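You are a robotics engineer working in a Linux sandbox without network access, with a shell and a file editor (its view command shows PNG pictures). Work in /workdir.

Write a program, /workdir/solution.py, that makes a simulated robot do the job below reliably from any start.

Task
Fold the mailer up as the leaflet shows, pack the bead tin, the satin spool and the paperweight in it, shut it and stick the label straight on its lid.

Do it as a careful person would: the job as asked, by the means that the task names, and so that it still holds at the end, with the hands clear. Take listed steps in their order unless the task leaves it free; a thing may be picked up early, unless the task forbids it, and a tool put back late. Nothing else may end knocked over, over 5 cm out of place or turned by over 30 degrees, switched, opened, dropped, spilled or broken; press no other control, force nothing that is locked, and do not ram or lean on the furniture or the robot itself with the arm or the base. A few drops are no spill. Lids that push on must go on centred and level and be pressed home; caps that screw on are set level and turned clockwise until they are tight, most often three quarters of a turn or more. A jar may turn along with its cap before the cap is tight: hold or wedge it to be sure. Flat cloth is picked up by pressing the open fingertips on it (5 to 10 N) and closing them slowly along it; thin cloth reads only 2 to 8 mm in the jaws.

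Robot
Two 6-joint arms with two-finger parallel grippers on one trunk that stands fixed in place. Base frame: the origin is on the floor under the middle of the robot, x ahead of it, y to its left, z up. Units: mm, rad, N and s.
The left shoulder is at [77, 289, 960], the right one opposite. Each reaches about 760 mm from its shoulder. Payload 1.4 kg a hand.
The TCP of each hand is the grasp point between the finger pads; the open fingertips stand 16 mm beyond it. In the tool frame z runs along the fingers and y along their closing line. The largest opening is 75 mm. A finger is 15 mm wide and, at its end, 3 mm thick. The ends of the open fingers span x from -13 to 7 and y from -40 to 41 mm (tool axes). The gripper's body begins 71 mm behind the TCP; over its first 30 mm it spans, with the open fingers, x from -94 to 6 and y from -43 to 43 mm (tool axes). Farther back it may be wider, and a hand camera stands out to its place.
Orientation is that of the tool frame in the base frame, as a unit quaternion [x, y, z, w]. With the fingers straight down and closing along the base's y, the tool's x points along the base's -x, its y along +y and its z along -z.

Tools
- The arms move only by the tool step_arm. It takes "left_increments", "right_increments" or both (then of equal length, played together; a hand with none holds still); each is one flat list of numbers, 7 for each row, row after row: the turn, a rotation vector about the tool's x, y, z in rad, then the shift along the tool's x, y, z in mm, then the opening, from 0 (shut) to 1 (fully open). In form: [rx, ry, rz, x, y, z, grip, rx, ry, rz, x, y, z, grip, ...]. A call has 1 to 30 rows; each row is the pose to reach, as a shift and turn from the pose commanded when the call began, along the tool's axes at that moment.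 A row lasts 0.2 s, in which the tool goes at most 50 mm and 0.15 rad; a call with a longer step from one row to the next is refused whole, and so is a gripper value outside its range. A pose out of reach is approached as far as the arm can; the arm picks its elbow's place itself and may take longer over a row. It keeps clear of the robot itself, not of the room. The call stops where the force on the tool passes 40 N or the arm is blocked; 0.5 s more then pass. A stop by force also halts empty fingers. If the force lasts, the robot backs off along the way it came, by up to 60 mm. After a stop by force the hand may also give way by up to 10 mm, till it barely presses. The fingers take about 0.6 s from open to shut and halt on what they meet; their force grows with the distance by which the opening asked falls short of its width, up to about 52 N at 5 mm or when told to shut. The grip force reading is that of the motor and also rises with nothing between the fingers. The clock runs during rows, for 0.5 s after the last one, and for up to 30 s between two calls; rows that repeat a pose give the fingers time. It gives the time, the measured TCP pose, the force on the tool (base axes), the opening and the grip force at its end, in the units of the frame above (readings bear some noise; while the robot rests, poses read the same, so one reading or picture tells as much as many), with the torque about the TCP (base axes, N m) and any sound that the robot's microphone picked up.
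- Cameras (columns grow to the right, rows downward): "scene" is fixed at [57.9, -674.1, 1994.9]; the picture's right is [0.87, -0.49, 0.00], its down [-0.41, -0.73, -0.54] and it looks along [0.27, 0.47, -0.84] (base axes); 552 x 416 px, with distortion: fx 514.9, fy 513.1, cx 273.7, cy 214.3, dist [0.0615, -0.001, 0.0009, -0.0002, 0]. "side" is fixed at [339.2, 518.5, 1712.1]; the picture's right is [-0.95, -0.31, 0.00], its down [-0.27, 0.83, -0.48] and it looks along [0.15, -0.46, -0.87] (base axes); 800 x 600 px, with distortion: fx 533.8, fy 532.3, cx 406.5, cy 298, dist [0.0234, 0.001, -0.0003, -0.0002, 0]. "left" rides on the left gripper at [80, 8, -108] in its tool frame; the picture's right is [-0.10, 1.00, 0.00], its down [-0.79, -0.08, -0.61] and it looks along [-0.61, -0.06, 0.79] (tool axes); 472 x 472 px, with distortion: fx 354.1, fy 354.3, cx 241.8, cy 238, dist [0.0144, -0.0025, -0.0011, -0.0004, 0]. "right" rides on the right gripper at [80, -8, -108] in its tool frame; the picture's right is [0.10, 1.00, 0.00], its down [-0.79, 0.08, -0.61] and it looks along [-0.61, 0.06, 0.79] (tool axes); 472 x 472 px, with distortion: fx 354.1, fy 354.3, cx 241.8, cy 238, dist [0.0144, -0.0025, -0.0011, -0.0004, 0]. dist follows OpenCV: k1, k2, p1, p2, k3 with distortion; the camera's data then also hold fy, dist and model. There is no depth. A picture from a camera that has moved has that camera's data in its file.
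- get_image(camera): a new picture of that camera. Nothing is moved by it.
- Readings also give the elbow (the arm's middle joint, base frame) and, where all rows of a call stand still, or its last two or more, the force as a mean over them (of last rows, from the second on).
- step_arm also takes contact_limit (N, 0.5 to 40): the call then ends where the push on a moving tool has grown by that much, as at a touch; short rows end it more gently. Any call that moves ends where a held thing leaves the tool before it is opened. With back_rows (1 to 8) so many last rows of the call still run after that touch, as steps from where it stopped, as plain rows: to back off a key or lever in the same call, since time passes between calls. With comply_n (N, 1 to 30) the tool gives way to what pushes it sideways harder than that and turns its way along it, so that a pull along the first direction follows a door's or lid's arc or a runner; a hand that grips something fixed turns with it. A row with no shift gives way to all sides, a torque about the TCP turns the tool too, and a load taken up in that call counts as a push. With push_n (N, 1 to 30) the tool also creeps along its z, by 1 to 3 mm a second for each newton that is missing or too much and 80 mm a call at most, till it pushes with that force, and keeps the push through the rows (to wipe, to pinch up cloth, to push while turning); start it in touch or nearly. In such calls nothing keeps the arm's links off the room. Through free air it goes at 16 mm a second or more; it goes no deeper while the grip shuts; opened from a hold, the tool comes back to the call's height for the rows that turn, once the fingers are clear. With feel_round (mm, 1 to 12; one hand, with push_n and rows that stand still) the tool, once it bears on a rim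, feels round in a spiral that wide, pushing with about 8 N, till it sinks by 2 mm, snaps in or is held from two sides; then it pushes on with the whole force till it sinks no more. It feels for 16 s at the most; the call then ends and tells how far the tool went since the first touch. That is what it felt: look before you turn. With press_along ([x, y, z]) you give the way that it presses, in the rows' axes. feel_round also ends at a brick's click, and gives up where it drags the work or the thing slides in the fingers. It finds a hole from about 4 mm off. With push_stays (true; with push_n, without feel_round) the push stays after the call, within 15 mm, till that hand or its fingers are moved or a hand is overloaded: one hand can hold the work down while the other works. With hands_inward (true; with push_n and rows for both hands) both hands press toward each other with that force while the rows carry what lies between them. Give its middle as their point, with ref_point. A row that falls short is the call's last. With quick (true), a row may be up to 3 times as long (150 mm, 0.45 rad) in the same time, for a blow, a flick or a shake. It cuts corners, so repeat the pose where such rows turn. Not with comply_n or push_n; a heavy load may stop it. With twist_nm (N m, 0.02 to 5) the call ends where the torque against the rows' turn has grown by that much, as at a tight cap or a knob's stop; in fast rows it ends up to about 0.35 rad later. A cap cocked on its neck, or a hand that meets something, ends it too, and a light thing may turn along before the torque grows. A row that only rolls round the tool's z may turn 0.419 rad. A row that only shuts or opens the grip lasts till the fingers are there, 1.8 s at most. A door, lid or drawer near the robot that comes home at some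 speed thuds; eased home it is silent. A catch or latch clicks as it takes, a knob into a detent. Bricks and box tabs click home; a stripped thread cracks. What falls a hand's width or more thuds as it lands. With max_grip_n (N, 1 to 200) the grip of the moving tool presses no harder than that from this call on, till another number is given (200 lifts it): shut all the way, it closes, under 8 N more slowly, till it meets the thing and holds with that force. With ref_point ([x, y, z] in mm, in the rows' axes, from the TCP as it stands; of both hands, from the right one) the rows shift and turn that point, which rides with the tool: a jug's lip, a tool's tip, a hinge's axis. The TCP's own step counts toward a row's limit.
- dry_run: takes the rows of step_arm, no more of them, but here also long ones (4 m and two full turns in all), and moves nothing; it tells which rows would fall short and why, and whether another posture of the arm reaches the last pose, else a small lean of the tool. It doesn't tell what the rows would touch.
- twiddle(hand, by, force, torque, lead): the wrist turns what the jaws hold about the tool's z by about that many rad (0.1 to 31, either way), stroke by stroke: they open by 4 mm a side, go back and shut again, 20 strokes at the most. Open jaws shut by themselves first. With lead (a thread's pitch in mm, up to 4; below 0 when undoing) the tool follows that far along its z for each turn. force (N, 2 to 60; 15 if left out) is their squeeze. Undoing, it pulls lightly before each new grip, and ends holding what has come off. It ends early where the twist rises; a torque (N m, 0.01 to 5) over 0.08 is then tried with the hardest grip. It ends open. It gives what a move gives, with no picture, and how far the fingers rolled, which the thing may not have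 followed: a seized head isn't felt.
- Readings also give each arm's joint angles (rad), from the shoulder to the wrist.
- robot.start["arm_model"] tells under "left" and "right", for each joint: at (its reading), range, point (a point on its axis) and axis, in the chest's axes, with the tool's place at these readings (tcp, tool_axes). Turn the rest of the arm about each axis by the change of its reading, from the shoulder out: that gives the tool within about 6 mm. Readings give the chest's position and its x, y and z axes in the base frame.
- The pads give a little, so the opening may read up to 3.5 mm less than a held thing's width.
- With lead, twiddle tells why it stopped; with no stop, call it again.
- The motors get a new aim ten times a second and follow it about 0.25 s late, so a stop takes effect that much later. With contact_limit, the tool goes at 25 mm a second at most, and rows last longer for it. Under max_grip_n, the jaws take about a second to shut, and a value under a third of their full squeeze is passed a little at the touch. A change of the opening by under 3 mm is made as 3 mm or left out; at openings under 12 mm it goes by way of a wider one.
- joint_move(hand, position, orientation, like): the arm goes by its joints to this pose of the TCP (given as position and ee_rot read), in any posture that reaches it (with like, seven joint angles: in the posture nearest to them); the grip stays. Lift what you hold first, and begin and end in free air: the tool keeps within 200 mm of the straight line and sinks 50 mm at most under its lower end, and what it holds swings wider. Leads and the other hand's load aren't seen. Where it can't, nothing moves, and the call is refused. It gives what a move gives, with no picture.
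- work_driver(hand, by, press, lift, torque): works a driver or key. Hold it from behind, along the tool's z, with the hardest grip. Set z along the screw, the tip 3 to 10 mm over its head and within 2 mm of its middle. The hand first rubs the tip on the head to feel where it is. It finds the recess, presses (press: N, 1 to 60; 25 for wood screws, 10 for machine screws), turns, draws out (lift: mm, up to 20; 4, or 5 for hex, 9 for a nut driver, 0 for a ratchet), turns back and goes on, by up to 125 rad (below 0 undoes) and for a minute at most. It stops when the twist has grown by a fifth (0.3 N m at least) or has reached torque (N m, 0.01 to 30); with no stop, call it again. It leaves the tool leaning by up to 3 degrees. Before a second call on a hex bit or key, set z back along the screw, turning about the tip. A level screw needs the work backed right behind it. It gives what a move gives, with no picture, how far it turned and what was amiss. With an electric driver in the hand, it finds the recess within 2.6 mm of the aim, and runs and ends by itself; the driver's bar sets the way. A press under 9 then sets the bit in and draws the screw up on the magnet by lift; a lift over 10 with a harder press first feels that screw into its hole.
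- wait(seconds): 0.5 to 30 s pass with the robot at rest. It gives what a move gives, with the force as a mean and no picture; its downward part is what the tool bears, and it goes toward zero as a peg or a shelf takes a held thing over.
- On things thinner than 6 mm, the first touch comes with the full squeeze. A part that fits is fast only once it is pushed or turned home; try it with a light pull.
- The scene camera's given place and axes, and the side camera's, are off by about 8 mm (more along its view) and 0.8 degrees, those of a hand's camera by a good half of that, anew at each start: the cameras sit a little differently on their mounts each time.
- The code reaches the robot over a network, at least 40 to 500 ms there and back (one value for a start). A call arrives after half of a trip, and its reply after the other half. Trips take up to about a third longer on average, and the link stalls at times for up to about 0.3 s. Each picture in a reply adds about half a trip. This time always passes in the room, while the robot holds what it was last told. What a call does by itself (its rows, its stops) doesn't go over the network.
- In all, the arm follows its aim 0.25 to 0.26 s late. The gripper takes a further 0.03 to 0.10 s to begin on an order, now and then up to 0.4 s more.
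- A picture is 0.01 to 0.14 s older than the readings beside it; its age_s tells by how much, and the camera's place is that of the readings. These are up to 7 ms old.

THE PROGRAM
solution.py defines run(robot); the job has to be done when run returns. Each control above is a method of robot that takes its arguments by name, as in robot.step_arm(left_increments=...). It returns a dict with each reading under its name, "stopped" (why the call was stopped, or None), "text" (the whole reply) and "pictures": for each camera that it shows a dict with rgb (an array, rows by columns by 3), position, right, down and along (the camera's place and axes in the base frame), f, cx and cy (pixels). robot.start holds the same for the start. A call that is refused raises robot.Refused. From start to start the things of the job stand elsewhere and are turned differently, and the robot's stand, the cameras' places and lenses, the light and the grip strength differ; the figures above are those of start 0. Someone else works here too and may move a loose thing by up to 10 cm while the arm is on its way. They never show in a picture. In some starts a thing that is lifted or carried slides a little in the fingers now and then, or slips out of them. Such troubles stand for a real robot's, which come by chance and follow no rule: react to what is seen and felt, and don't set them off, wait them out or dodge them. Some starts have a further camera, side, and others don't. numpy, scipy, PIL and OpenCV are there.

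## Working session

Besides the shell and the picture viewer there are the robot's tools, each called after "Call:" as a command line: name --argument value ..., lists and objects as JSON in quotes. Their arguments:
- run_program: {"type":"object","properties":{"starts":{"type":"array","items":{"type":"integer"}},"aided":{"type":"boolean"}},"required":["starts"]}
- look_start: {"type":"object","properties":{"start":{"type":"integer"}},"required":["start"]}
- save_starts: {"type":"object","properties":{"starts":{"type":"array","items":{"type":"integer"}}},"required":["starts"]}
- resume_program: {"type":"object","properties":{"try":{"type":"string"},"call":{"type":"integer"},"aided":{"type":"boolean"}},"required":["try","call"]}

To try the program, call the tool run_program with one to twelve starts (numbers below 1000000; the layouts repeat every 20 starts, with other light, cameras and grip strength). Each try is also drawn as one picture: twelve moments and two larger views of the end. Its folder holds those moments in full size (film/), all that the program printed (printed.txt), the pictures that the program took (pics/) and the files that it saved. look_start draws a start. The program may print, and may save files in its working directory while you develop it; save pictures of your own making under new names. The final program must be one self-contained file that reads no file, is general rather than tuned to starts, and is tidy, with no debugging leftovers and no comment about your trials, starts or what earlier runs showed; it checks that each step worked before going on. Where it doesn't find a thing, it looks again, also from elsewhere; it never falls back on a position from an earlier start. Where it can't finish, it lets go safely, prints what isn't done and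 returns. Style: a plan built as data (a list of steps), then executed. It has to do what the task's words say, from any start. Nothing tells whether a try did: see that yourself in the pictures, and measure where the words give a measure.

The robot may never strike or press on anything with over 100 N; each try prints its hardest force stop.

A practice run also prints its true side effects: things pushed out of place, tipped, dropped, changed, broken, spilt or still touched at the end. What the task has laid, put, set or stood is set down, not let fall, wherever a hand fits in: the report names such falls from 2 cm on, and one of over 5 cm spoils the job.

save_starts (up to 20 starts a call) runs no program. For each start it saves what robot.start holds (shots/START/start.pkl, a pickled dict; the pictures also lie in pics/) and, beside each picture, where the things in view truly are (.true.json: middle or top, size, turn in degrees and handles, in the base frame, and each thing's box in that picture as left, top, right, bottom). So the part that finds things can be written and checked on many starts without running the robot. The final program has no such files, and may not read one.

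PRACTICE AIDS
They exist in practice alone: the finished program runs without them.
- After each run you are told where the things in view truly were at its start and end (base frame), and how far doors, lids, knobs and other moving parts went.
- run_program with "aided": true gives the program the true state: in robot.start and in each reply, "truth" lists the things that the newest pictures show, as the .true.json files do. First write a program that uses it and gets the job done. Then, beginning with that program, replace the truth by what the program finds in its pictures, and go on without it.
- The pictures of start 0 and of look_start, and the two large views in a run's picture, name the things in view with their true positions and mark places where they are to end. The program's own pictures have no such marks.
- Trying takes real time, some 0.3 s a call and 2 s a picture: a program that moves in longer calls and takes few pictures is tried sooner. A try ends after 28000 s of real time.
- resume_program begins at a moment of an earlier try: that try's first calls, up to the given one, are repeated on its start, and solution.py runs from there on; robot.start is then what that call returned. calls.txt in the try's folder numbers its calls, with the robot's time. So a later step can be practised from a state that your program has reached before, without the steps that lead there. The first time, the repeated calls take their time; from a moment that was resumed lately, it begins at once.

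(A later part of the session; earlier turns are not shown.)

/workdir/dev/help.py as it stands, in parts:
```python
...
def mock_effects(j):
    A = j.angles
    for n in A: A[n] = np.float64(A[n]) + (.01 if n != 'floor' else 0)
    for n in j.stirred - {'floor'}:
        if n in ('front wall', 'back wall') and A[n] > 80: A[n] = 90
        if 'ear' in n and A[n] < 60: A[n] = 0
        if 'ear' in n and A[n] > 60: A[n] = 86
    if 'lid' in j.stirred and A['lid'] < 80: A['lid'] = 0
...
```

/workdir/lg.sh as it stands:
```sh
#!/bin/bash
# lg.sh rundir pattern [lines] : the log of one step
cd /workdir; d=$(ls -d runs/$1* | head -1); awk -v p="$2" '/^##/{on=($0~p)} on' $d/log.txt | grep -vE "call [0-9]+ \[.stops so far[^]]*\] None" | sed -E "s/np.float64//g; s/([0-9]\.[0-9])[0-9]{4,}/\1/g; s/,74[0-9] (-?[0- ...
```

```bash
cd /workdir; cat src/50_moves.py
```

```text
    # ------------------------------------------------------------ moving about

    def other(self, arm):
        return self.right if arm is self.left else self.left

    def room(self, arm, rows, angles=None, touching=(), other_rows=None, finger=0, slack=6):
        """For each thing, the room round an arm in each of these rows. The fingers, or one, may meet the touching panels."""
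        centres, radii = balls = arm_balls(arm, rows)
        free = hand_balls(arm.side)[:FINGER_BALLS, 4] * finger >= 0
        room = {name: (thing.distance(centres) - radii)[:, FINGER_BALLS * (name in touching):].min(axis=1) for name, thing in self.things.items()}
        room["table"] = (centres[..., 2] - radii - TABLE)[:, FINGER_BALLS:].min(axis=1)
        tips = centres[:, :6]
        room["table's edge"] = np.where(tips[..., 2] < TABLE + 20, self.edge.inv()(tips)[..., 0], 1000).min(axis=1)
        for name, pose in panel_poses(self.box, {**self.angles, **(angles or {})}).items():
            behind = 50 * (name.replace("lid wing", "back ear") in set(touching) - {name})     # an ear is pushed past its wing
            gaps = Slab(pose, PANELS[name][3], -behind, CARD).distance(centres) - radii
            gaps[:, :FINGER_BALLS] += slack + 1000 * free * (name in touching)
            room[name] = gaps.min(axis=1)
        sent = arm_balls(arm, rows, sent=True)
        room["stand"] = (PLINTH.distance(sent[0]) - radii).min(axis=1)
        room["trunk"] = (TRUNK.distance(sent[0]) - radii)[:, :-10].min(axis=1)
        if other_rows != []:
            other = self.other(arm)
            other_rows = other_rows or [(other.aim, other.grip, other.wrench)]
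            theirs, theirs_sent = arm_balls(other, other_rows), arm_balls(other, other_rows, sent=True)
            room["other arm"] = np.min([gap(balls, theirs), gap(sent, theirs) + 4, gap(balls, theirs_sent) + 4, gap(sent, theirs_sent) + 4], axis=0)
        return room

    def clearance(self, arm, rows, **options):
        """The least room round an arm along these rows, and what it is to."""
        return min((gaps.min(), name) for name, gaps in self.room(arm, rows, **options).items())

    def lack(self, arm, stops, opening):
        """How much room a way through these joint readings lacks. It should have that of its ends, and more away from them."""
        rows = arm.sweep_joints(*stops, opening=opening, pace=0.028)
        tips, lacks = arm.chain(np.array([row[0] for row in rows]))[0], {}
        away = [0.1 * np.linalg.norm(tips - tips[end], axis=1) for end in (0, -1)]
        for name, gaps in self.room(arm, rows).items():
            lacks[name] = np.maximum(0, np.minimum(np.minimum(gaps[0] + away[0], gaps[-1] + away[1]), 18) - gaps)
        worst = max(lacks, key=lambda name: lacks[name].max())
        return lacks[worst].max() + 0.02 * np.sum(list(lacks.values())), worst

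    def travel(self, arm, pose, opening=None, must=False):
        """Take a hand through free air to a pose: by the first plain way that leaves room, or else by one mended at random."""
        def aside(p, back, up, *level):
            return p.shifted(vec(*level or (0, 0), up) - back * p.R[:, 2])

        here, rng, shifts = arm.goal, np.random.default_rng(0), [(0, 60), (70, 0), (50, 80), (0, 150)]
        shifts += list(rng.uniform((0, 0, -70, -90), (80, 110, 60, 90), (14, 4)))
        q, joints = arm.posture([pose] + [aside(p, *shift) for p in (here, pose) for shift in shifts])
        if joints[0] < 0.04:
            q[0] = arm.nearest(pose, q[0])
        goal, (outs, ins) = q[0], np.split(np.where(joints[1:, None] > 0.05, q[1:], np.repeat([arm.aim, q[0]], len(shifts), axis=0)), 2)
        ways = [(arm.aim, goal)] + [way for out, back in zip(outs, ins) for way in ((out, goal), (arm.aim, back), (out, back))]
        best = (np.inf,)
        for i in range(220):
            if i < len(ways):
                way = np.linspace(*ways[i], 3)
            else:
                way = best[2] + rng.normal(0, rng.choice((0.05, 0.12, 0.3)), (3, 6)) * vec(0.6, 0.6, 0.6, 1, 1, 1.5) * (rng.random((3, 1)) < 0.6)
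                way = np.clip(way, *(arm.limits + (0.08, -0.08)).T)
            best = min(best, (*self.lack(arm, [*way, goal], opening), way), key=lambda b: b[0])
            if best[0] < 2.5 + i / 60:
                break
        if best[0] > 2.5: LOG('   travel', arm.name, round(best[0]), best[1], i)
        if best[0] > 14 and not must:
            raise Failed(f"the {arm.name} hand finds no way past the {best[1]}")
        self.play({arm: arm.sweep_joints(*best[2], goal, opening=opening)})

    def leave(self, arm):
        self.travel(arm, self.rest_pose(arm), OPENING, must=True)

    def make_way(self, arm):
        """Take the other hand aside, unless it is at work."""
        if self.resting(self.other(arm)):
            self.play({self.other(arm): self.aside(self.other(arm), 470)})

    def let_go(self):
        """After a mishap: stop pressing, open the fingers a little, draw the hands back and take them away."""
        self.stirred.add("floor")
        for way in (lambda arm: -arm.pose.R[:, 2], lambda arm: Z, lambda arm: unit(Z + arm.side * Y), lambda arm: arm.side * Y):
            for arm in sorted(self.arms, key=lambda arm: arm.name == self.holder):
                try:
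                    if arm.pose.p[2] < TABLE + 240 and not self.resting(arm):
                        arm.load, here = 0.0, arm.pose
                        self.press_on(arm, Press(), here, arm.opening + 14, *[here] * 3, max_grip_n=200)
                        self.move(arm, here.shifted(45 * way(arm)), step=8)
                    with suppress(self.robot.Refused):
                        self.regain(arm)
                    if not self.resting(arm):
                        self.leave(arm)
                except (Failed, self.robot.Refused) as trouble:
                    print(f"drawing back: {trouble}"); LOG('!!  back', trouble)
        self.holder, self.down = None, 0

    def crease(self, name, along=0.0):
        """A crease's frame as it stands now, moved along the crease."""
        return panel_poses(self.box, self.angles)[PANELS[name][0]] * CREASES[name] * Pose((0, along, 0))

    def key_rows(self, arm, keys):
        """Rows for a list of Keys, and the least room that the joints have in them."""
        q, room = arm.posture([key.pose for key in keys])
        at, force, torque = np.swapaxes([(key.pose.R @ key.press.at, key.press.force, key.press.torque) for key in keys], 0, 1)
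        return list(zip(q, [key.opening / OPENING for key in keys], np.c_[force, np.cross(at, force) + torque])), room

    def rate(self, arm, keys, touching):
        """How much room a stroke leaves, and to what."""
        rows, joints = self.key_rows(arm, keys)
        if joints.min() < 0.04:
            return -100.0, "reach"
        return min([(joints.min() * 150, "joints")] + [self.clearance(arm, [row], angles=key.angles, touching=touching, other_rows=[])
                                                       for row, key in zip(rows, keys)])

    def pins(self, spots, down, work):
        """Keys in which fingertips bear on one of these spots, each with how near the work comes to shifting it."""
        leans = [(0, 0)] + [(lean, towards) for lean in (18, 36) for towards in range(0, 360, 45)]
        hands = [(hand(yaw, *lean), 0) for yaw in range(-120, 121, 30) for lean in leans]
        hands += [(hand(yaw) @ turn(Y, lean), opening) for yaw in range(-135, 136, 15) for lean in (-30, -15, 0, 15, 30, 42) for opening in PINS]
        keys = [Key(Pose((x, y, CARD + 6 * abs(R[2, 0]) + 2.7 * abs(R[2, 1])), R), opening) for x, y in spots for R, opening in hands]
        tips = np.array([key.pose(np.outer((-0.5, 0.5), Y) * key.opening) for key in keys])
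        on_card = np.min([Slab(Pose(), PANELS[name][3], -99, 99).distance(tips) for name in self.lying(work)], axis=0).max(axis=1) < -7
        places, forces = np.array([key.pose(key.press.at) for key in work]), np.array([key.press.force for key in work])
        strain = np.abs(np.cross(places - self.box(tips.mean(axis=1))[:, None], forces)[..., 2]).max(axis=1)
        strain /= down * np.array([20 + key.opening / 2 for key in keys])
        for wall in (name for name in PANELS if PANELS[name][0] == "floor"):
            edge = self.crease(wall)
            lifting = (np.cross(places - edge.p, forces) @ edge.R[:, 1]).max()
            strain = np.maximum(strain, lifting / (160 + 0.7 * down * np.maximum(0, -edge.inv()(self.box(tips))[..., 0]).mean(axis=1)))
        return [(Key(self.box * keys[i].pose, keys[i].opening), strain[i]) for i in np.nonzero(on_card & (strain < 1.15))[0]]

    def pinches(self, arm, name):
        """Keys in which a hand takes the standing front wall, or the lid by way of a flat wing, by its faces, as for pins."""
        if name == "lid":
            keys = [self.astride(name, (x, arm.side * 68), turn(Y, 90) @ hand(yaw) @ turn(Y, lean * arm.side * np.sign(yaw)), {}, 30)
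                    for x in (190, 198) for yaw in (-90, 90) for lean in (38, 48, 58, 68)]
        else:
            upright = np.clip(86, self.angles[name], self.angles[name] + 4)
            keys = [self.astride(name, (-106, arm.side * y), turn(Y, -90) @ hand(yaw) @ turn(Y, lean), {name: upright}, 22)
                    for y in (0, 18, 35, 50) for yaw in (-90, 90) for lean in (-30, -15, 0, 15, 30, 45)]
        for key in keys:
            key.pinch = True
        return [(key, 0.0) for key in keys]

    def lying(self, work):
        """The panels that stay flat on the table during a stroke."""
        poses = panel_poses(self.box, {**self.angles, **next(key for key in work if key.peak).angles})
        return [name for name, pose in poses.items() if pose(CORNERS[name])[:, 2].max() < TABLE + 5]

    def best_pin(self, arm, spots, down, work):
        """How well, and in what Key, a hand can best hold the mailer while the other works: at a spot, or by a named panel."""
        named = isinstance(spots, str)
        options = self.pinches(arm, spots) if named else self.pins(spots, down, work)
        if not options:
            return -np.inf, None
        rows, joints = self.key_rows(arm, [key.backed(up) for up in (0, 45) for key, _ in options])
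        fit = np.nonzero(joints.reshape(2, -1).min(axis=0) > 0.1)[0]
        if not len(fit):
            return -np.inf, None
        keys, strain = zip(*[options[i] for i in fit])
        hardest = max(work, key=lambda key: np.linalg.norm(key.press.force[:2]))
        rows = [(*rows[i][:2], self.bracing(key.pose, down, hardest).wrench(key.pose)) for i, key in zip(fit, keys)]
        work_rows, touching = self.key_rows(self.other(arm), work)[0], self.lying(work) + [spots, arm.name + " lid wing"][:named * (1 + (spots == "lid"))]
        rooms = [self.room(arm, rows, key.angles, touching, [] if i else work_rows[::2], slack=0) for i, key in enumerate(work[1::5] + [key for key in work if key.peak])]
        room = np.min([gaps for room in rooms for gaps in room.values()], axis=0)
        score = np.minimum(room, 16) + 0.05 * room - 6 * np.array(strain)
        score -= [10 * (1 + key.pose.R[2, 2]) + 0.08 * max(0, arm.side * (self.box.p[1] - key.pose.p[1])) for key in keys]
        best = score.argmax()
        P = self.box.inv() * keys[best].pose; LOG('   pin', arm.name, P.p, keys[best].opening, P.R[:, 0], P.R[:, 2], 'twist', round(strain[best], 2), min((round(g[best]), n) for r in rooms for n, g in r.items()))
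        return score[best], keys[best]

    def bracing(self, pose, down, key):
        """What a pinning hand presses with, so as to take most of what the other hand pushes with."""
        push = key.press.force * vec(1, 1, 0)
        share = np.clip(1 - 0.35 * down / (np.linalg.norm(push) + 1e-6), 0.4, 1)
        return Press(-down * Z - share * push, torque=-share * np.cross(key.pose(key.press.at) - pose.p, push) * Z)
```

```bash
cd /workdir; for d in runs/091_*; do echo "== $d"; awk '/^##/{on=($0~/back ear/); if(on)print} on && /push |^[0-9]+ \[|!!|state|travel|shift/' $d/log.txt | sed -E "s/np.float64//g; s/([0-9]\.[0-9])[0-9]{4,}/\1/g; s/ M[0-9]+,-?[0-9]+(,74[0-9])?//; s/  +/ /g; s/ op0.0//; s/push [a-z]+ back ear 150//; s/\('[a-z]+ back ear', \(0, 0\),//" | cut -c1-150 | grep -v "None\|inf inf" | awk '/^ *\[/{p=$0; next} /^[0-9]+ /{if(p)print p; p=""} {print}' ; done | head -150
```

```text
== runs/091_start29
## fold in the right back ear 0 call 254
 shift [370. 210.] -10 drag 0
 state fw=85 bw=85 Lfe=-6 Lbe=-16 Rfe=-9 Rbe=-16
  [(104.8), (7.3)] 7.9  (12.2)) ('right', ((6.9), 'right lid wing'), 'slant', [2, 2, 2, 2, 2, 2, 2, 2])
274 [-18] r at[ 73.3 -124.1 8.3] err[-1.9 -1.5 -3.9] felt[0. -0.7 0.4] | -9 t0 
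282 [150] r at[31. -49.5 16.1] err[2.9 2. 3.5] felt[0.4 -0.3 0.2] | -9 t0 bw=79.3 Rbe=148.0
 state fw=85 bw=79 Lfe=-6 Lbe=-16 Rfe=-9 Rbe=87
## fold in the left back ear 0 call 293
 shift [385. 210.] 10 slide 0
 state fw=84 bw=78 Lfe=-5 Lbe=-16 Rfe=-10 Rbe=86
  [(39.3), inf] 39.7  (12.6)) ('left', ((-7.4), 'left lid wing'), 'slant', [11, 34, 1, 2, 1, 2, 2, 2])
320 [-18] l at[88.9 123.5 12.8] err[11.2 1.3 3.4] felt[-1.9 -0.3 0.3] | 7 t0 
325 [72] l at[25.1 107.9 23.2] err[12.8 6.6 5.3] felt[-0.8 -3.6 -3.2] | 8 t5 Low=-5.1 Row=4.9 Lbe=54.4 Llidwg=46.8
329 [150] l at[33. 49.2 18.8] err[2.2 -0.2 2.4] felt[1.5 -0.9 -1. ] | 8 t0 Low=0.6 Row=-0.0 bw=73.0 Lbe=156.0 Llidwg=60.3
 state fw=85 bw=67 Lfe=-5 Lbe=90 Llidwg=46 Rfe=-10 Rbe=85
== runs/091_start30
## fold in the right back ear 0 call 334
 shift [390. 50.] -10 slide 0
 state fw=90 bw=83 Lfe=-5 Lbe=-14 Rfe=-12 Rbe=-11
  [inf, (8.2)] 8.8  (12.4)) ('right', ((7.4), 'table'), 'slant', [2, 2, 3, 2, 2, 2, 2, 0])
360 [-13] r at[ 71.9 -125.4 11.5] err[-0.2 -1.2 -0.4] felt[-0.2 -0.1 -0. ] | -14 t0 
367 [150] r at[31.7 -51.1 16.7] err[3.5 1.1 3.7] felt[1.4 1.7 -1.2] | -14 t0 bw=79.2 Rbe=149.2
 state fw=90 bw=78 Lfe=-4 Lbe=-13 Rfe=-12 Rbe=86
## fold in the left back ear 0 call 378
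 shift [385. 30.] 10 slide 0
 state fw=87 bw=78 Lfe=-4 Lbe=-13 Rfe=-12 Rbe=85
  [(9.7), inf] 10.0  (13.3)) ('left', ((3.3), 'table'), 'slant', [28, 7, 2, 1, 1, 1, 1, 0])
402 [-15] l at[78.8 122.4 6.9] err[-0.1 -0.1 -2. ] felt[-0.2 -0.2 -0. ] | 3 t0 
409 [150] l at[34.3 50.7 18.5] err[3.3 1. 1.3] felt[1.3 -1.2 -1.1] | 3 t0 Lbe=152.8
 state fw=87 bw=78 Lfe=-4 Lbe=87 Rfe=-12 Rbe=85
== runs/091_start32
## fold in the right back ear 0 call 283
 shift [380. 120.] -10 drag 0
 state fw=86 bw=91 Lbe=-29 Lwt=5 Liw=5 Rfe=-11 Rbe=-28
  [(142.3), (10.9)] 16.0  (5.8)) ('right', ((3.4), 'right lid wing'), 'slant', [9, 3, 2, 1, 1, 2, 1, 1])
302 [-31] r at[ 81.1 -118.1 12.6] err[-1.2 -1.2 -2.2] felt[-0.2 0.1 0.1] | -9 t0 
310 [150] r at[30.7 -52.5 12.7] err[5.5 -0.8 2.1] felt[0.6 0.3 0.9] | -9 t0 Rbe=149.4 bw=85.1
 state fw=86 bw=85 Lbe=-29 Lwt=5 Liw=5 Rfe=-11 Rbe=86
## fold in the left back ear 0 call 320
 shift [420. 100.] 20 slide 0
 state fw=85 bw=84 Lbe=-29 Rfe=-12 Rbe=86
 travel left 3 left lid wing 9
  [(15.0), inf] 15.5  (12.7)) ('left', ((3.8), 'feeder'), 'slant', [19, 18, 3, 1, 1, 2, 1, 1])
345 [-31] l at[85.1 114.7 8.5] err[-0.5 -1. -2.6] felt[-0.1 0.3 0.5] | 14 t0 
353 [150] l at[35.2 51.9 17.4] err[4.8 -0.7 1.5] felt[0.1 0.1 0.9] | 14 t0 bw=81.7 Lbe=151.7
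 state fw=85 bw=81 Lfe=-3 Lbe=87 Rfe=-12 Rbe=85
== runs/091_start33
## fold in the right back ear 0 call 294
 shift [390. 160.] -10 drag 0
 state fw=86 bw=88 Lfe=-5 Lbe=-17 Rfe=-14 Rbe=-16 Riw=4
 travel left 3 left lid wing 2
  [(183.6), (13.1)] 13.7  (12.3)) ('right', ((0.9), 'right lid wing'), 'slant', [2, 2, 2, 2, 2, 2, 2, 1])
313 [-18] r at[ 75.5 -124. 10.9] err[0.9 -1.4 -2.4] felt[-0. 0.3 0. ] | -11 t0 Riw=1.1 Rwt=1.1
318 [72] r at[ 23.4 -104.7 18.2] err[12.5 -4.9 4.1] felt[-0.9 4.1 -2.6] | -11 t2 Low=1.9 Rbe=63.1
322 [150] r at[30.8 -51.7 14.2] err[7.1 4.8 8. ] felt[0. -0.3 0.3] | -8 t0 Low=-0.0 bw=86.4 Rbe=36.2
 state fw=86 bw=86 Lfe=-5 Lbe=-17 Rfe=-14 Rbe=37 Rlidwg=27
## fold in the right back ear 1 call 333
  [(7.4), (7.9)] 8.2  (13.3)) ('right', ((7.9), 'right lid wing'), 'slant', [22, 8, 2, 2, 2, 2])
338 [35] r at[ 39. -126.6 14.1] err[0.7 -2. -1.2] felt[0.1 0.5 -0.3] | -8 t0 Rlidwg=26.7
343 [150] r at[30.9 -50.2 15.2] err[2.5 1.7 4.1] felt[1.4 1.2 -0.8] | -8 t0 bw=81.7 Rbe=149.9
 state fw=86 bw=81 Lfe=-4 Lbe=-16 Rfe=-14 Rbe=86 Rlidwg=27
## fold in the left back ear 0 call 354
 shift [390. 120.] 20 drag 0
 state fw=85 bw=81 Lfe=-4 Lbe=-17 Rfe=-16 Rbe=86 Rlidwg=27
 travel left 3 left lid wing 34
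  [(24.3), inf] 24.6  (13.2)) ('left', ((-4.5), 'left lid wing'), 'slant', [21, 19, 2, 2, 1, 1, 1, 2])
373 [-19] l at[77.9 121.5 8.9] err[-1.7 0.2 -1.3] felt[0.1 -0.1 0. ] | 20 t0 
381 [150] l at[32.2 50.2 18.6] err[3.9 0.6 2.8] felt[2.3 -2.5 -3.2] | 20 t0 Lbe=148.4
 state fw=85 bw=80 Lfe=-5 Lbe=86 Rfe=-15 Rbe=86 Rlidwg=27
== runs/091_start35
## fold in the right back ear 0 call 282
 shift [390. 10.] -10 slide 0
 state fw=87 bw=86 Lfe=-4 Lbe=-17 Rfe=-12 Rbe=-17
  [inf, (11.8)] 12.4  (12.5)) ('right', ((1.9), 'right lid wing'), 'slant', [2, 2, 2, 2, 2, 2, 2, 1])
306 [-19] r at[ 75.7 -123.2 11.3] err[0.3 -0.8 -1.4] felt[-0.3 -0.2 0.1] | -14 t0 
311 [71] r at[ 23.6 -104.5 19.5] err[10.3 -3.5 4.7] felt[-0.1 4.9 -4.4] | -14 t2 Rbe=63.1 Low=1.8
315 [150] r at[31.9 -51.7 16.2] err[9.1 4.1 6.8] felt[0.4 0.3 -0.9] | -12 t0 Rbe=37.8 bw=84.0 Low=-0.1
 travel left 3 left lid wing 11
 state fw=87 bw=84 Lfe=-4 Lbe=-18 Rfe=-11 Rbe=35 Rlidwg=19
## fold in the right back ear 1 call 326
  [inf, (6.6)] 7.1  (12.4)) ('right', ((9.0), 'right lid wing'), 'slant', [2, 2, 1, 1, 1, 1])
331 [33] r at[ 38.6 -125.3 15.4] err[-0. -1.1 -0.4] felt[-0.1 -0.1 0.3] | -12 t0 
336 [150] r at[36. -49.2 19.6] err[6.3 1.7 4.3] felt[0.2 -0.4 0.8] | -12 t0 Rbe=151.9 bw=78.9
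 state fw=87 bw=79 Lfe=-4 Lbe=-18 Rfe=-11 Rbe=86 Rlidwg=20
## fold in the left back ear 0 call 346
 shift [385. 0.] 10 slide 0
 state fw=87 bw=78 Lfe=-4 Lbe=-18 Rfe=-12 Rbe=87 Rlidwg=20
  [(11.8), inf] 12.0  (13.7)) ('left', ((4.1), 'feeder'), 'slant', [12, 25, 1, 3, 2, 1, 4, 2])
370 [-20] l at[78.7 122.6 7.4] err[-0.4 1.2 -1.8] felt[-0.1 -0.1 -0.1] | 6 t0 
375 [71] l at[6.8 99.2 12.8] err[-0.5 -1.6 0.3] felt[-1. -0.6 0.1] | 6 t0 Lbe=76.5
379 [150] l at[33.8 51.7 19.2] err[9.8 -5.6 6.9] felt[-0.3 0.3 0.3] | 6 t0 bw=83.1 Lbe=37.0 Llidwg=9.1
 state fw=87 bw=78 Lfe=-4 Lbe=38 Llidwg=5 Rfe=-13 Rbe=87 Rlidwg=20
## fold in the left back ear 1 call 389
  [(5.0), inf] 5.1  (14.5)) ('left', ((3.9), 'feeder'), 'slant', [9, 1, 8, 2, 2, 1])
394 [36] l at[38.5 125.7 16.4] err[-0.2 2. -1.2] felt[0.1 -0.6 -0.3] | 6 t0 
399 [150] l at[32.7 52.8 19.3] err[3.7 -0.2 2.6] felt[1.1 -1. -0.7] | 6 t0 Lbe=149.0 Llidwg=9.8
 state fw=87 bw=77 Lfe=-4 Lbe=85 Llidwg=9 Rfe=-13 Rbe=87 Rlidwg=20
== runs/091_start36
## fold in the right back ear 0 call 295
 shift [420. 20.] -10 slide 0
 state fw=89 bw=96 Lfe=-18 Lbe=-43 Rfe=-12 Rbe=-40
  [inf, (15.9)] 16.8  (11.7)) ('right', ((2.3), 'front wall'), 'slant', [15, 2, 2, 1, 1, 1, 1, 1, 0])
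320 [-43] r at[ 86.7 -108.4 15.7] err[-1.1 1.2 -2.3] felt[-0.1 -0.6 0.9] | -13 t0 Rbe=-41.1
329 [150] r at[31.6 -51.4 10.8] err[7.9 0.3 3.5] felt[-0. -0.2 0.9] | -13 t0 bw=91.7 Rbe=148.5
 state fw=88 bw=91 Lfe=-18 Lbe=-42 Rfe=-12 Rbe=86
## fold in the left back ear 0 call 339
 shift [395. 10.] 10 drag 0
 state fw=87 bw=90 Lfe=-18 Lbe=-42 Rfe=-13 Rbe=87
  [(29.4), inf] 30.1  (12.1)) ('left', ((-4.0), 'left lid wing'), 'slant', [25, 2, 2, 2, 1, 1, 2, 1, 0])
358 [-44] l at[90.6 106.3 13.4] err[-1. -0.9 -0.9] felt[0.4 -0. 0.1] | 10 t0 
367 [150] l at[32. 50.7 14.4] err[4.8 1.3 2.7] felt[1.6 -1.9 -1.1] | 10 t0 Lbe=149.4
 state fw=87 bw=89 Lfe=-17 Lbe=86 Rfe=-13 Rbe=87
== runs/091_start37
## fold in the right back ear 0 call 281
 shift [400. 90.] -10 slide 0
 state fw=87 bw=93 Lfe=-13 Lbe=-30 Rfe=-5 Rbe=-29
  [(155.5), (13.9)] 14.5  (12.4)) ('right', ((1.2), 'right lid wing'), 'slant', [9, 2, 2, 1, 1, 2, 1, 1])
304 [-31] r at[ 81.2 -116. 12.5] err[-1.3 0.5 -2.8] felt[-0.1 -0.3 0.3] | -12 t0 
312 [150] r at[29.9 -53.2 10.5] err[4.9 -1.5 -0.1] felt[0.5 0.2 1. ] | -12 t0 bw=86.0 Rbe=147.9
 state fw=87 bw=85 Lfe=-13 Lbe=-29 Rfe=-5 Rbe=88
## fold in the left back ear 0 call 321
 shift [400. 60.] 20 slide 0
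 state fw=86 bw=85 Lfe=-12 Lbe=-29 Rfe=-5 Rbe=86
  [(8.7), inf] 9.2  (12.6)) ('left', ((7.6), 'table'), 'slant', [19, 12, 1, 2, 1, 2, 1, 2])
346 [-31] l at[84. 115.9 7.8] err[-1.5 0.2 -3.8] felt[-0.2 -0.1 0.1] | 17 t0 
354 [150] l at[31.9 50.3 17.1] err[5. -1.3 2.2] felt[0.1 0.2 1.1] | 17 t0 Lbe=150.5 bw=83.1
 state fw=86 bw=83 Lfe=-12 Lbe=86 Rfe=-5 Rbe=86
== runs/091_start39
## fold in the right back ear 0 call 309
 shift [375. 200.] -18 slide 0
 state fw=86 bw=90 Lfe=-6 Lbe=-30 Rfe=-7 Rbe=-29
  [(993.7), (10.3)] 10.9  (12.3)) ('right', ((4.4), 'right lid wing'), 'slant', [22, 2, 2, 1, 1, 2, 1, 1])
334 [-31] r at[ 85.9 -116.9 12.4] err[1.1 -1.4 -1.8] felt[-0.2 0.3 -0.4] | -18 t0 Rwt=-0.2
342 [150] r at[32.6 -51.7 14.2] err[6.6 1.2 4.5] felt[0.3 -0.6 1.3] | -18 t0 bw=85.1 Rbe=150.4
 state fw=86 bw=84 Lfe=-6 Lbe=-31 Rfe=-7 Rbe=88
## fold in the left back ear 0 call 352
 shift [400. 200.] 20 slide 0
 state fw=85 bw=78 Lfe=-4 Lbe=-30 Rfe=-7 Rbe=87
 shift [400. 200.] 20 drag 0
 state fw=86 bw=78 Lfe=-5 Lbe=-29 Rfe=-8 Rbe=87
  [(13.8), inf] 14.2  (12.9)) ('left', ((2.6), 'table'), 'slant', [23, 24, 14, 5, 8, 2, 2, 10])
393 [-32] l at[86.8 112.8 4.8] err[-0.5 -2.3 -2.6] felt[0.3 0.5 0.2] | 21 t0 Llidwg=-0.9
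398 [59] l at[22.7 107.2 19.5] err[10.9 -0.2 6.6] felt[-1.1 -2. -2.7] | 21 t3 Lbe=61.2 Row=2.5
402 [150] l at[34.4 52. 20.4] err[8.9 -3.9 4.4] felt[-1.2 0.9 2.5] | 21 t0 bw=83.4 Lbe=35.1 Llidwg=7.2 Row=-0.1
 state fw=86 bw=83 Lfe=-5 Lbe=35 Llidwg=10 Rfe=-8 Rbe=86
## fold in the left back ear 1 call 412
  [(8.2), inf] 8.3  (14.2)) ('left', ((2.9), 'feeder'), 'slant', [9, 2, 1, 1, 1, 2])
417 [33] l at[40.3 124.1 14.1] err[0.5 -0.6 -1.9] felt[-0.8 1.1 0.9] | 21 t0 
422 [150] l at[33.4 50.6 19.6] err[4.5 -0.5 2. ] felt[0.6 -0.3 -0. ] | 21 t0 bw=82.2 Lbe=153.3
```

```bash
cd /workdir; X='^ *(look|lag|slide|pin |stroke|option|best_key)' ./lg.sh 091_start42 'roll the right side' 30; cat src/75_lid.py; cat dev/grid.py
```

```text
## roll the right side 0 call 574
578 pin l at[-55.5 46.4 43.8] err[-0.2 1.9 0.2] felt[0. -0.6 -9.2] op2.6 | M393,174 -9 fw=87.8
580 [1, 13] r at[-12. -217.2 6.9] err[1. -2. 1.1] felt[-0. 1.4 -1.6] op13.9 | M393,174 -9 
!! roll the right side the card does not give way
 state fw=87 bw=87 Lfe=87 Lbe=88 Rfe=87 Rbe=86 Row=46 Rwt=24 Riw=24
## roll the right side 1 call 602
606 pin l at[-57.1 45.2 42.6] err[-0.7 0.7 -0.9] felt[-0.1 0.1 -7.3] op2.6 | M391,175 -9 bw=87.1 fw=86.7
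608 [46, 19] r at[-20.5 -154.6 86.6] err[0.7 -1.4 -0. ] felt[0.3 0.8 -0.9] op23.4 | M391,175 -9 Rwt=39.5 Row=48.1
620 [91, 86] r at[-26.8 -79.4 31.7] err[-3.8 -4.6 10.2] felt[1.3 4. -3.8] op18.6 | M391,175 -9 Riw=75.9 Rwt=87.3 Rbe=90.0 Row=90.4 Rfe=90.2
621 pinch r at[-25.8 -83.2 31.8] err[-2.8 -8.4 10.3] felt[1.3 2.4 -3. ] op8.6 | M392,176 -8 Riw=110.9 Rwt=69.2
623 rock r at[-27.1 -85.8 34. ] err[-1.3 -2.7 2.2] felt[0.3 0.8 -1. ] op8.6 | M391,174,743 -9 t2 Low=0.9 fw=88.5
624 rock r at[-27. -85.4 33.9] err[0.1 0.5 -0.1] felt[-0.4 -0.3 -2.9] op8.6 | M391,174,743 -9 t1 
625 rock r at[-28.8 -85. 34.2] err[-1.9 0.4 0.3] felt[-0.2 -0.3 -2.7] op8.6 | M391,173,743 -9 t2 
626 rock r at[-28. -84.6 33.2] err[0.9 0.4 -1. ] felt[-0.5 -0.3 -6. ] op8.6 | M391,173,742 -9 t1 fw=87.3
627 rock r at[-28.2 -84.6 32.9] err[-0.2 -0. -0.2] felt[-0.3 -0.3 -5.9] op8.6 | M391,173,742 -9 t1 Riw=109.4 Rwt=70.7
630 off | M391,173 -9 Rwt=69.5
 state fw=86 bw=86 Lfe=86 Lbe=88 Rfe=90 Rbe=90 Row=90 Rwt=90 Riw=90

    # ------------------------------------------------------------ shutting

    def fold_tuck(self):
        places = [(arm, "tuck", (267, arm.side * y)) for arm in self.arms for y in (0, 25)]
        return self.push(places, "tuck", 130, "lid", ((24, 1), (24, -1), (0, 0)), down=3)

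    def fold_wing(self, side):
        """Push at the wing's foot, where that does not tip the lid."""
        s, wing = 1 if side == "left" else -1, side + " lid wing"
        places = [(getattr(self, side), wing, (x, s * y)) for x, y in ((150, 114), (156, 119))]
        return self.push(places, wing, 171, "front wall", ((24, 1), (24, -1), (0, 0)), lambda a, load: {"lid": self.angles["lid"] + load * np.interp(a, (20, 100, 150), (6, 0, -2))}, dwell=1 if self.angles[wing] < 60 else 8, down=6)

    def shut_keys(self, y, yaw):
        """Take the fold between lid and tuck flap in the open jaws, swing it down so that the flap passes inside the front
        wall, and then press the lid home with the rear finger."""
        low, bent, tucked, keys = self.angles["lid"], self.angles["tuck"], 118, []
        states = [(low, a, 12, 0) for a in np.linspace(bent - 10, tucked, 6)]
        states += [(a, tucked, np.interp(a, (15, 55), (12, 20)), 0) for a in np.linspace(low, 70, 3 + int((70 - low) / 6))[1:]]
        states += [(70, 105, 14, 4), (70, 105, 8, 8), (70, 105, 3, 14), (71, 104, 0, 24), (74, 102, 0, 24), (78, 100, 0, 24), (84, 95, 0, 24), (90, 90, 0, 24), (92, 90, 0, 24)]
        for lid, tuck, lean, wider in states:
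            poses = panel_poses(self.box, {**self.angles, "lid": lid, "tuck": tuck})
            R = self.box.R @ turn(Y, -lean) @ hand(yaw)
            back, on_lid, on_tuck = R[:, 1] * np.sign(R[:, 1] @ self.box.R[:, 0]), poses["lid"].R[:, 2], poses["tuck"].R[:, 2]
            if not wider:
                front = poses["tuck"]((221.5 + 42, y, 0))
                opening = max((front - poses["lid"].p) @ on_lid / -(back @ on_lid), (poses["lid"]((222.5, y, 0)) - front) @ back)
                opening += np.interp(tuck, (95, tucked), (6, 0))
                rear, grasp = front + opening * back, (poses["lid"].inv()(front + opening * back), opening)
                bending = max(0, tuck - bent) / (peak_for(bent) - bent) * strength("tuck") / 42
                force = bending * on_tuck + np.interp(lid - low, (0, 10, 50), (0, 3, 4)) * on_lid
            else:
                rear, opening = poses["lid"](grasp[0]), min(72, grasp[1] + wider)
                force = np.interp(lid, (70, 84, 92), (3.5, 5, 10)) * on_lid
            keys.append(Key(Pose(rear - opening / 2 * back, R), opening, Press(force), {"lid": lid, "tuck": tuck}))
            keys[-1].firm = lid == 70 and not wider
        keys[-3].peak = True
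        return [keys[0].backed(20)] + keys + [keys[-1].backed(5), keys[-1].backed(50)]

    def shut(self):
        def close():
            self.stirred = {"lid", "tuck", "left lid wing", "right lid wing"}
            self.make_way(arm)
            self.travel(arm, keys[0].pose, keys[0].opening)
            off = self.track(arm, keys[1:-4])
            self.follow(arm, [key.aimed(off) for key in keys[-4:-2] + keys[-3:-2] * 4]); show(self, 'pressed', arm)
            self.follow(arm, keys[-2:], step=7); show(self, 'off')
            self.angles.update(lid=90, tuck=90)
            self.leave(arm)

        options = [(arm, self.shut_keys(y * arm.side, yaw)) for arm in self.arms for y in (0, 15) for yaw in (-90, 90)]
        costs = [16 - min(16, self.rate(arm, keys, ["lid", "tuck"])[0]) for arm, keys in options]
        LOG('  shut', np.round(costs))
        arm, keys = options[int(np.argmin(costs))]
        return min(costs), close
# grid.py 'expr' 'angles' xs ys yaws : cost of a way at places
import sys,pickle,os,glob
os.makedirs('/tmp/grid',exist_ok=True); src=''.join(open(f).read() for f in sorted(glob.glob('/workdir/src/[0-8]*.py')))+open('/workdir/dev/help.py').read()
os.chdir('/tmp/grid'); exec(compile(src,'lib.py','exec'))
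LOGS=[]
def LOG(*a): LOGS.append(a)
j=Job.__new__(Job); load_state(j,pickle.load(open(glob.glob('/workdir/runs/087_start26/ck_5.pkl')[0],'rb'))); j.tries=Counter()
j.things={}; j.edge=flat(100,0,0); j.angles=dict.fromkeys(PANELS,0.0); names={nm(n):n for n in PANELS}
for w in sys.argv[2].split(): k,v=w.split('='); j.angles[names[k]]=float(v)
def detail(cost,arm,keys,*things):
    B=j.box.inv()
    for k in keys:
        P=B*k.pose; rows,jr=j.key_rows(arm,[k]); c,r=arm_balls(arm,rows); out=[]
        for t in things:
            d=Slab(panel_poses(j.box,{**j.angles,**(k.angles or {})})[t],PANELS[t][3],0,CARD).distance(c)[0]-r; out.append((round(d.min()),int(d.argmin())))
        print([round(v) for v in (k.angles or {}).values()],P.p.round(),'z',P.R[:,2].round(1),'x',P.R[:,0].round(1),'at',k.press.at.round(),round(jr[0],2),out)
    return cost
xs,ys,yaws=[eval(a) for a in sys.argv[3:6]]
print(sys.argv[1],'| columns: x',xs,'by yaw',yaws)
for y in ys:
    row=[]
    for x in xs:
        cs=[]
        for yaw in yaws:
            j.box=flat(x,y,yaw); LOGS.clear()
            for a in j.arms: a.aim=a.posture([j.rest_pose(a)])[0][0]
            c=eval(sys.argv[1]); c=c[0] if isinstance(c,tuple) else c
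            cs.append('%3.0f'%min(c,99))
            if os.environ.get('V'): print(*LOGS[-int(os.environ['V']):],sep='\n')
        row.append(' '.join(cs))
    print('%4d'%y,' | '.join(row),flush=True)
```

```bash
cd /workdir; X='^ *(look|lag|slide|pin |stroke|option|best_key)' ./lg.sh 091_start30 'tuck|wing|shut' 60
```

```text
## fold the tuck flap 0 call 757
 push tuck 130 [(0.3), (1.8), (0.6), (0.2), (0.6), (0.6), (1.9), (0.3), (0.4), (1.8), (972.3), (0.4)] 16.9 ('tuck', (24, -1), (-2.2)) ('right', ((30.5), 'lid'), 'slant', [3, 1, 1, 1, 1, 1, 0
 shift [360. 40.] 0 drag 0
762 pinched r at[-54.4 0.7 40.7] err[0.7 -0.2 0.6] felt[-0. -0.1 0.5] op2.5 | M353,41 -35 
763 dragged r at[-33.3 -24.5 40.9] err[0.1 -0.8 0.8] felt[0.2 0.3 -0.4] op2.5 | M366,39 -1 
 state fw=89 bw=89 Lfe=90 Lbe=90 Low=90 Lwt=90 Liw=90 Rfe=90 Rbe=90 Row=90 Rwt=90 Riw=90
 push tuck 130 [(0.3), (1.8), (0.6), (0.2), (0.6), (0.6), (973.8), (0.3), (0.4), (1.8), (972.2), (0.4)] 16.9 ('tuck', (24, -1), (-2.2)) ('right', ((30.5), 'lid'), 'slant', [3, 1, 1, 1, 1, 1,
776 pin l at[56.6 60. 133.3] err[0.2 2.2 0.3] felt[1.9 -1.9 -3.5] op2.1 | M367,39 -1 
778 [-1] r at[49.3 -2.3 215.3] err[2. -2.3 1.3] felt[0.4 1. -1.4] op23.9 | M367,39 -1 
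781 [47] r at[19.5 2.5 204.6] err[18.6 3.4 8. ] felt[-5.9 -0.9 -3.3] op24.3 | M366,40 -2 Llidwg=0.9 lid=2.2 tuckflap=30.1
785 [130] r at[-2. -6.6 135.7] err[3.6 -2.3 -1.9] felt[1.4 -0.2 -1.9] op23.9 | M367,39 -1 lid=0.6 tuckflap=133.4
786 off | M367,39 -1 lid=-0.4 tuckflap=69.1
 state fw=89 bw=89 tuck=68 Lfe=90 Lbe=90 Low=90 Lwt=90 Liw=90 Rfe=90 Rbe=90 Row=90 Rwt=90 Riw=90
## fold the left wing 0 call 797
 push left lid wing 171 [(4.3), (3.2), (3.3), (2.3), (2.9), (2.9)] 2.3 ('left lid wing', (24, 1), (15.6)) ('left', ((15.9), 'lid'), 'slant', [6, 2, 2, 2, 2, 2, 2, 2])
801 pin r at[-53.1 -27.5 45.9] err[1.8 2. 2.3] felt[0.2 0.1 -6.9] op2.6 | M368,39 -1 
803 [-1, 1] l at[49.1 116.4 101.9] err[0.9 2. -1.2] felt[0.3 -0.8 -1. ] op24.4 | M368,39 -1 
811 [171, -1] l at[40.9 41.9 92.9] err[8.3 5.2 3.4] felt[3. -2.2 -1.1] op24.3 | M368,39 -1 Llidwg=172.0 lid=-3.7
813 off | M368,39 -1 Llidwg=95.4 lid=-1.4
 state fw=88 bw=88 tuck=68 Lfe=90 Lbe=90 Low=90 Lwt=90 Liw=90 Llidwg=94 Rfe=90 Rbe=90 Row=90 Rwt=90 Riw=90
## fold the right wing 0 call 822
 push right lid wing 171 [(2.4), (2.7), (2.8), (2.3), (2.2), (2.8)] 3.4 ('right lid wing', (24, -1), (11.2)) ('right', ((18.7), 'lid'), 'slant', [7, 2, 2, 2, 1, 2, 1, 2])
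826 pin l at[-53.5 46. 44.6] err[1.8 1.5 1. ] felt[0.1 -0.9 -8.1] op2.6 | M368,39 -1 
828 [-2, 1] r at[52.8 -116. 104.3] err[1.3 -1.7 1.3] felt[0.9 1.4 -1.6] op24.3 | M368,39 -1 
836 [171, -1] r at[42.1 -37.9 93.3] err[3.6 -1.3 4.9] felt[1.6 0.3 0.4] op24.2 | M369,39 -1 lid=-3.1 Rlidwg=172.0
838 off | M369,39 -1 Rlidwg=95.4
 state fw=88 bw=88 tuck=68 Lfe=90 Lbe=90 Low=90 Lwt=90 Liw=90 Llidwg=93 Rfe=90 Rbe=90 Row=90 Rwt=90 Riw=90 Rlidwg=96
## shut the lid 0 call 847
 shut [1. 1. 1. 1. 116. 116. 116. 116.]
 shift [385. 100.] -25 drag 0
852 pinched r at[-54.6 3.3 45.1] err[-0.6 -1.6 2.9] felt[0.2 0.3 -0.5] op2.5 | M369,39 -1 lid=-1.0
853 dragged r at[-27. 87.4 44.3] err[-2.7 -2. 2.1] felt[0.6 0.2 -0.2] op2.5 | M392,101 -25 
 state fw=89 bw=88 tuck=68 Lfe=90 Lbe=90 Low=90 Lwt=90 Liw=90 Llidwg=94 Rfe=90 Rbe=90 Row=90 Rwt=90 Riw=90 Rlidwg=95
 shut [1. 1. 1. 1. 116. 116. 116. 116.]
863 [1, 70] l at[41.2 2.2 190.7] err[-0.8 2.2 1.1] felt[0.4 -0.1 -0.4] op47.4 | M392,101 -25 tuckflap=71.0
869 [33, 118] l at[2.7 -0.4 124.3] err[7.6 3.7 2.6] felt[-1.7 -0.8 -2.9] op39.7 | M392,101 -25 bw=91.2 lid=25.3 tuckflap=126.3
875 [70, 105] l at[-3.9 -1. 80. ] err[32.2 -2. 17. ] felt[-4.5 -0.3 -4.6] op64.8 | M393,100 -25 lid=45.8 tuckflap=120.9
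876 [70, 105] l at[-3.1 -1. 78.1] err[35.1 -2.1 20.3] felt[-4.7 -0.3 -4.9] op64.8 | M393,100 -25 lid=47.6 tuckflap=122.3
877 [70, 105] l at[-3.7 -0.2 75.4] err[36.1 -1.4 21.8] felt[-5. -0.5 -5.2] op64.7 | M393,100 -25 lid=52.3 tuckflap=123.9
880 [84, 95] l at[-12.6 -0.8 68.3] err[28.7 -1.6 17.8] felt[-2.8 -0. -9. ] op72.4 | M392,101 -25 lid=76.1 tuckflap=109.4
881 pressed l at[-8.5 -0.6 66.3] err[33.4 -1.4 21.7] felt[-1.9 -0.2 -13.4] op72.7 | M392,100,743 -25 t2 bw=89.7 lid=82.7
882 off | M392,101 -25 bw=90.9 lid=73.0 tuckflap=102.4
 state fw=89 bw=92 lid=72 tuck=99 Lfe=90 Lbe=90 Low=90 Lwt=90 Liw=90 Llidwg=67 Rfe=90 Rbe=90 Row=90 Rwt=90 Riw=90 Rlidwg=83
 seen Llidwg!95 Rlidwg!95
## fold the left wing 1 call 890
 push left lid wing 171 [(36.4), (1032.4), (135.0), (41.5), (1027.7), (107.4)] 74.9 ('left lid wing', (24, 1), (-9.8)) ('left', ((-3.1), 'left outer wall'), 'slant', [2, 1, 1, 18, 2, 2])
 push left lid wing 171 [(37.0), (74.0), (141.4), (40.9), (73.2), (167.7)] 74.3 ('left lid wing', (24, 1), (-9.8)) ('left', ((-3.1), 'left outer wall'), 'slant', [2, 1, 1, 18, 2, 2])
 push left lid wing 171 [(36.4), (79.9), (93.8), (38.4), (69.8), (112.8)] 71.2 ('left lid wing', (24, 1), (-9.6)) ('left', ((-0.8), 'left wall top'), 'slant', [2, 2, 2, 18, 2, 2])
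 shift [380. 40.] 12 drag 45
!! fold the left wing the hands cannot slide the mailer
 state fw=89 bw=92 lid=72 tuck=98 Lfe=90 Lbe=90 Low=90 Lwt=90 Liw=90 Llidwg=68 Rfe=90 Rbe=90 Row=90 Rwt=90 Riw=90 Rlidwg=82
 seen Llidwg!95 Rlidwg!95
## fold the left wing 2 call 896
 push left lid wing 171 [(37.3), (74.4), (142.2), (40.8), (74.7), (168.2)] 74.2 ('left lid wing', (24, 1), (-9.8)) ('left', ((-3.1), 'left outer wall'), 'slant', [2, 1, 1, 18, 2, 2])
 push left lid wing 171 [(36.9), (74.9), (95.8), (38.8), (72.4), (114.3)] 71.4 ('left lid wing', (24, 1), (-9.5)) ('left', ((-0.9), 'left outer wall'), 'slant', [2, 2, 2, 18, 2, 2])
 push left lid wing 171 [(36.5), (88.2), (135.9), (41.4), (1027.8), (108.9)] 74.9 ('left lid wing', (24, 1), (-9.8)) ('left', ((-3.1), 'left outer wall'), 'slant', [2, 1, 1, 18, 2, 2])
 shift [380. 40.] 12 drag 46
!! fold the left wing the hands cannot slide the mailer
 state fw=89 bw=92 lid=72 tuck=98 Lfe=90 Lbe=90 Low=90 Lwt=90 Liw=90 Llidwg=68 Rfe=90 Rbe=90 Row=90 Rwt=90 Riw=90 Rlidwg=82
 seen Llidwg!95 Rlidwg!95
```

```bash
cd /workdir; for s in 32 42; do X='^ *(look|lag|slide|pin |stroke|option|best_key|shut|shift)' ./lg.sh 091_start$s 'shut the' 16 | grep -v "pinched\|dragged"; done;  X='^ *(look|lag|slide|pin |stroke|option|best_key|shut|shift)' ./lg.sh 091_start30 'pack the' 50 | grep -E "items|packed|##|solid|!!"; ls runs/091_start30*/pics | tail -40 | tr '\n' ' '
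```

```text
## shut the lid 0 call 882
 state fw=90 bw=88 tuck=72 Lfe=90 Lbe=90 Low=90 Lwt=90 Liw=90 Llidwg=93 Rfe=90 Rbe=90 Row=90 Rwt=90 Riw=90 Rlidwg=96
899 [2, 73] l at[37.8 11.6 190.9] err[-3.3 -3.4 3.7] felt[1.1 0.7 -2. ] op47.7 | M389,107 -23 lid=-0.2
912 [84, 95] l at[-24. 14. 68.6] err[-1.4 -6.3 -1.7] felt[-1. 0.3 -2. ] op71.7 | M391,108 -24 bw=91.2 lid=86.9 tuckflap=92.6
913 pressed l at[-23. 13.9 65.4] err[0.2 -6.4 1.1] felt[-0.5 0.9 -8.4] op71.4 | M391,108 -24 lid=91.3 tuckflap=88.2
914 off | M391,108 -24 
 state fw=89 bw=91 lid=88 tuck=84 Lfe=90 Lbe=90 Low=90 Lwt=90 Liw=90 Llidwg=70 Rfe=90 Rbe=90 Row=90 Rwt=90 Riw=90 Rlidwg=96
 seen Llidwg!94
## shut the lid 0 call 937
 state fw=88 bw=88 tuck=70 Lfe=90 Lbe=90 Low=90 Lwt=90 Liw=90 Llidwg=95 Rfe=90 Rbe=90 Row=90 Rwt=90 Riw=90 Rlidwg=95
953 [2, 72] l at[41.4 16.4 188.5] err[-0.2 1.4 0.4] felt[-0.3 -0.1 0.3] op48.0 | M380,98 -24 tuckflap=75.2
966 [84, 95] l at[-23.1 12.7 68.7] err[8.2 -4.2 -2.6] felt[-2.5 0.3 -2.4] op71.4 | M378,99 -25 bw=91.2 lid=84.7 tuckflap=94.6
967 pressed l at[-22.7 12.1 64.4] err[9.3 -4.8 -0.9] felt[-2. 0.3 -6.9] op71.2 | M378,99 -25 lid=91.3 tuckflap=88.3
968 off | M378,99 -25 
 state fw=89 bw=92 lid=85 tuck=84 Lfe=90 Lbe=90 Low=90 Lwt=90 Liw=90 Llidwg=75 Rfe=90 Rbe=90 Row=90 Rwt=90 Riw=90 Rlidwg=70
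 seen Llidwg!96 Rlidwg!96
## pack the paperweight 0 call 670
 solid paperweight 0.87 [424.3 -291.7 767. ] 12.5 ('err', array([3.3, 0.3]), (0.5))
 solid paperweight 1.0 [424.3 -291.5 767. ] 12.2 ('err', array([3.3, 0.5]), (0.2))
 packed paperweight 0.33 ('err', array([-3., -5.]), (35.0))
 items [('bead tin', array([209.9, -269. , 18. ]), -82.0, 0), ('satin spool', array([139.6, -322. , 18. ]), -82.0, 0), ('paperweight', array([-3.2, 34.7, 12. ]), -35.0, 0), ('label', array([
## pack the satin spool 0 call 712
 solid satin spool 1.0 [278.8 -302.5 767. ] -0.4 ('err', array([3.8, 0.5]), (-8.4))
 packed satin spool 0.57 ('err', array([2., 2.]), (-1.0))
 items [('bead tin', array([209.4, -269.7, 18. ]), -82.0, 0), ('satin spool', array([-1.9, -31.9, 12. ]), -89.0, 0), ('paperweight', array([-3.1, 34.4, 12. ]), -35.0, 0), ('label', array([-1
## pack the bead tin 0 call 734
 solid bead tin 1.0 [367. -298.1 767. ] -8.1 ('err', array([4. , 1.9]), (-16.1))
 packed bead tin 0.25 ('err', array([-2., -5.]), (-12.0))
 items [('bead tin', array([-1.5, 30.6, 30. ]), -78.0, 0), ('satin spool', array([-1.7, -31.9, 12. ]), -89.0, 0), ('paperweight', array([-3. , 34.4, 12. ]), -35.0, 0), ('label', array([-194.
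942_left.json 942_left.png 943_right.json 943_right.png 944_scene.json 944_scene.png 945_side.json 945_side.png 948_left.json 948_left.png 949_right.json 949_right.png 950_scene.json 950_scene.png 951_side.json 951_side.png 954_left.json 954_left.png 955_right.json 955_right.png 956_scene.json 956_scene.png 957_side.json 957_side.png 959_left.json 959_left.png 960_right.json 960_right.png 961_scene.json 961_scene.png 962_side.json 962_side.png 964_left.json 964_left.png 965_right.json 965_right.png 966_scene.json 966_scene.png 967_side.json 967_side.png 
```

```bash
cd /workdir; cat dev/mont.py | head -20; ls runs/091_start30*/pics | grep -E "^88[0-9]" | tr '\n' ' '; ls runs/091_start30*/ | grep -v "pkl" | tr '\n' ' '; grep -E "^(85[4-9]|86|87|88)[0-9]* " runs/091_start30*/calls.txt | sed -n 8,30p | tr '\n' ';'; grep -E " off " runs/091_start30*/log.txt | head -1; grep -E " off " runs/091_start32*/log.txt | head -1; grep -A3 "dragged r at\[-27. 87" runs/091_start30*/log.txt
```

```text
import sys,cv2,numpy as np,glob
# mont.py out cols scale files...
out,cols,sc=sys.argv[1],int(sys.argv[2]),float(sys.argv[3]); fs=sys.argv[4:]
ims=[cv2.imread(f) for f in fs]
h=int(ims[0].shape[0]*sc);w=int(ims[0].shape[1]*sc)
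L=[]
for f,i in zip(fs,ims):
    k=min(h/i.shape[0],w/i.shape[1]); j=cv2.resize(i,None,fx=k,fy=k,interpolation=cv2.INTER_CUBIC if k>1 else cv2.INTER_AREA)[:h,:w]
    c=np.zeros((h,w,3),np.uint8);c[:j.shape[0],:j.shape[1]]=j
    cv2.putText(c,f.split('/')[-1][:-4],(3,14),0,0.5,(0,255,255),1);L.append(c)
while len(L)%cols:L.append(L[0]*0)
cv2.imwrite(out,np.vstack([np.hstack(L[i:i+cols]) for i in range(0,len(L),cols)]),[cv2.IMWRITE_JPEG_QUALITY,92])
calls.txt film film.png log.txt pics printed.txt solution.py 858 2186.6 s get_image;859 2186.8 s get_image;860 2187.0 s get_image;861 2187.2 s get_image;862 2193.8 s step_arm;863 2195.8 s step_arm;864 2197.7 s step_arm;865 2199.3 s step_arm;866 2201.1 s step_arm;867 2202.8 s step_arm;868 2204.8 s step_arm;869 2206.0 s step_arm;870 2208.2 s step_arm;871 2209.8 s step_arm;872 2212.2 s step_arm;873 2213.5 s step_arm;874 2215.3 s step_arm;875 2216.7 s step_arm;876 2217.9 s step_arm;877 2219.1 s step_arm;878 2220.4 s step_arm;879 2221.4 s step_arm;880 2222.2 s step_arm; off [-8. -1.  0.] 0.0
 off [-5. -8.  0.] -1.0
```

```bash
cd /workdir; d=$(ls -d runs/091_start30*); ls $d/pics | awk -F_ '$1>=855 && $1<=892' | grep png | tr '\n' ' '; python3 dev/mont.py /tmp/a.png 2 1 $d/pics/85[5-9]_left.png $d/pics/85[5-9]_right.png $d/pics/88[5-9]_left.png $d/pics/88[5-9]_right.png
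```

```text
874_left.png 875_right.png 876_scene.png 877_side.png [ WARN:0@0.012] global loadsave.cpp:275 findDecoder imread_('runs/091_start30/pics/85[5-9]_left.png'): can't open/read file: check file path/integrity
[ WARN:0@0.012] global loadsave.cpp:275 findDecoder imread_('runs/091_start30/pics/85[5-9]_right.png'): can't open/read file: check file path/integrity
[ WARN:0@0.012] global loadsave.cpp:275 findDecoder imread_('runs/091_start30/pics/88[5-9]_left.png'): can't open/read file: check file path/integrity
[ WARN:0@0.012] global loadsave.cpp:275 findDecoder imread_('runs/091_start30/pics/88[5-9]_right.png'): can't open/read file: check file path/integrity
Traceback (most recent call last):
  File "/workdir/dev/mont.py", line 5, in <module>
    h=int(ims[0].shape[0]*sc);w=int(ims[0].shape[1]*sc)
          ^^^^^^^^^^^^
AttributeError: 'NoneType' object has no attribute 'shape'
```

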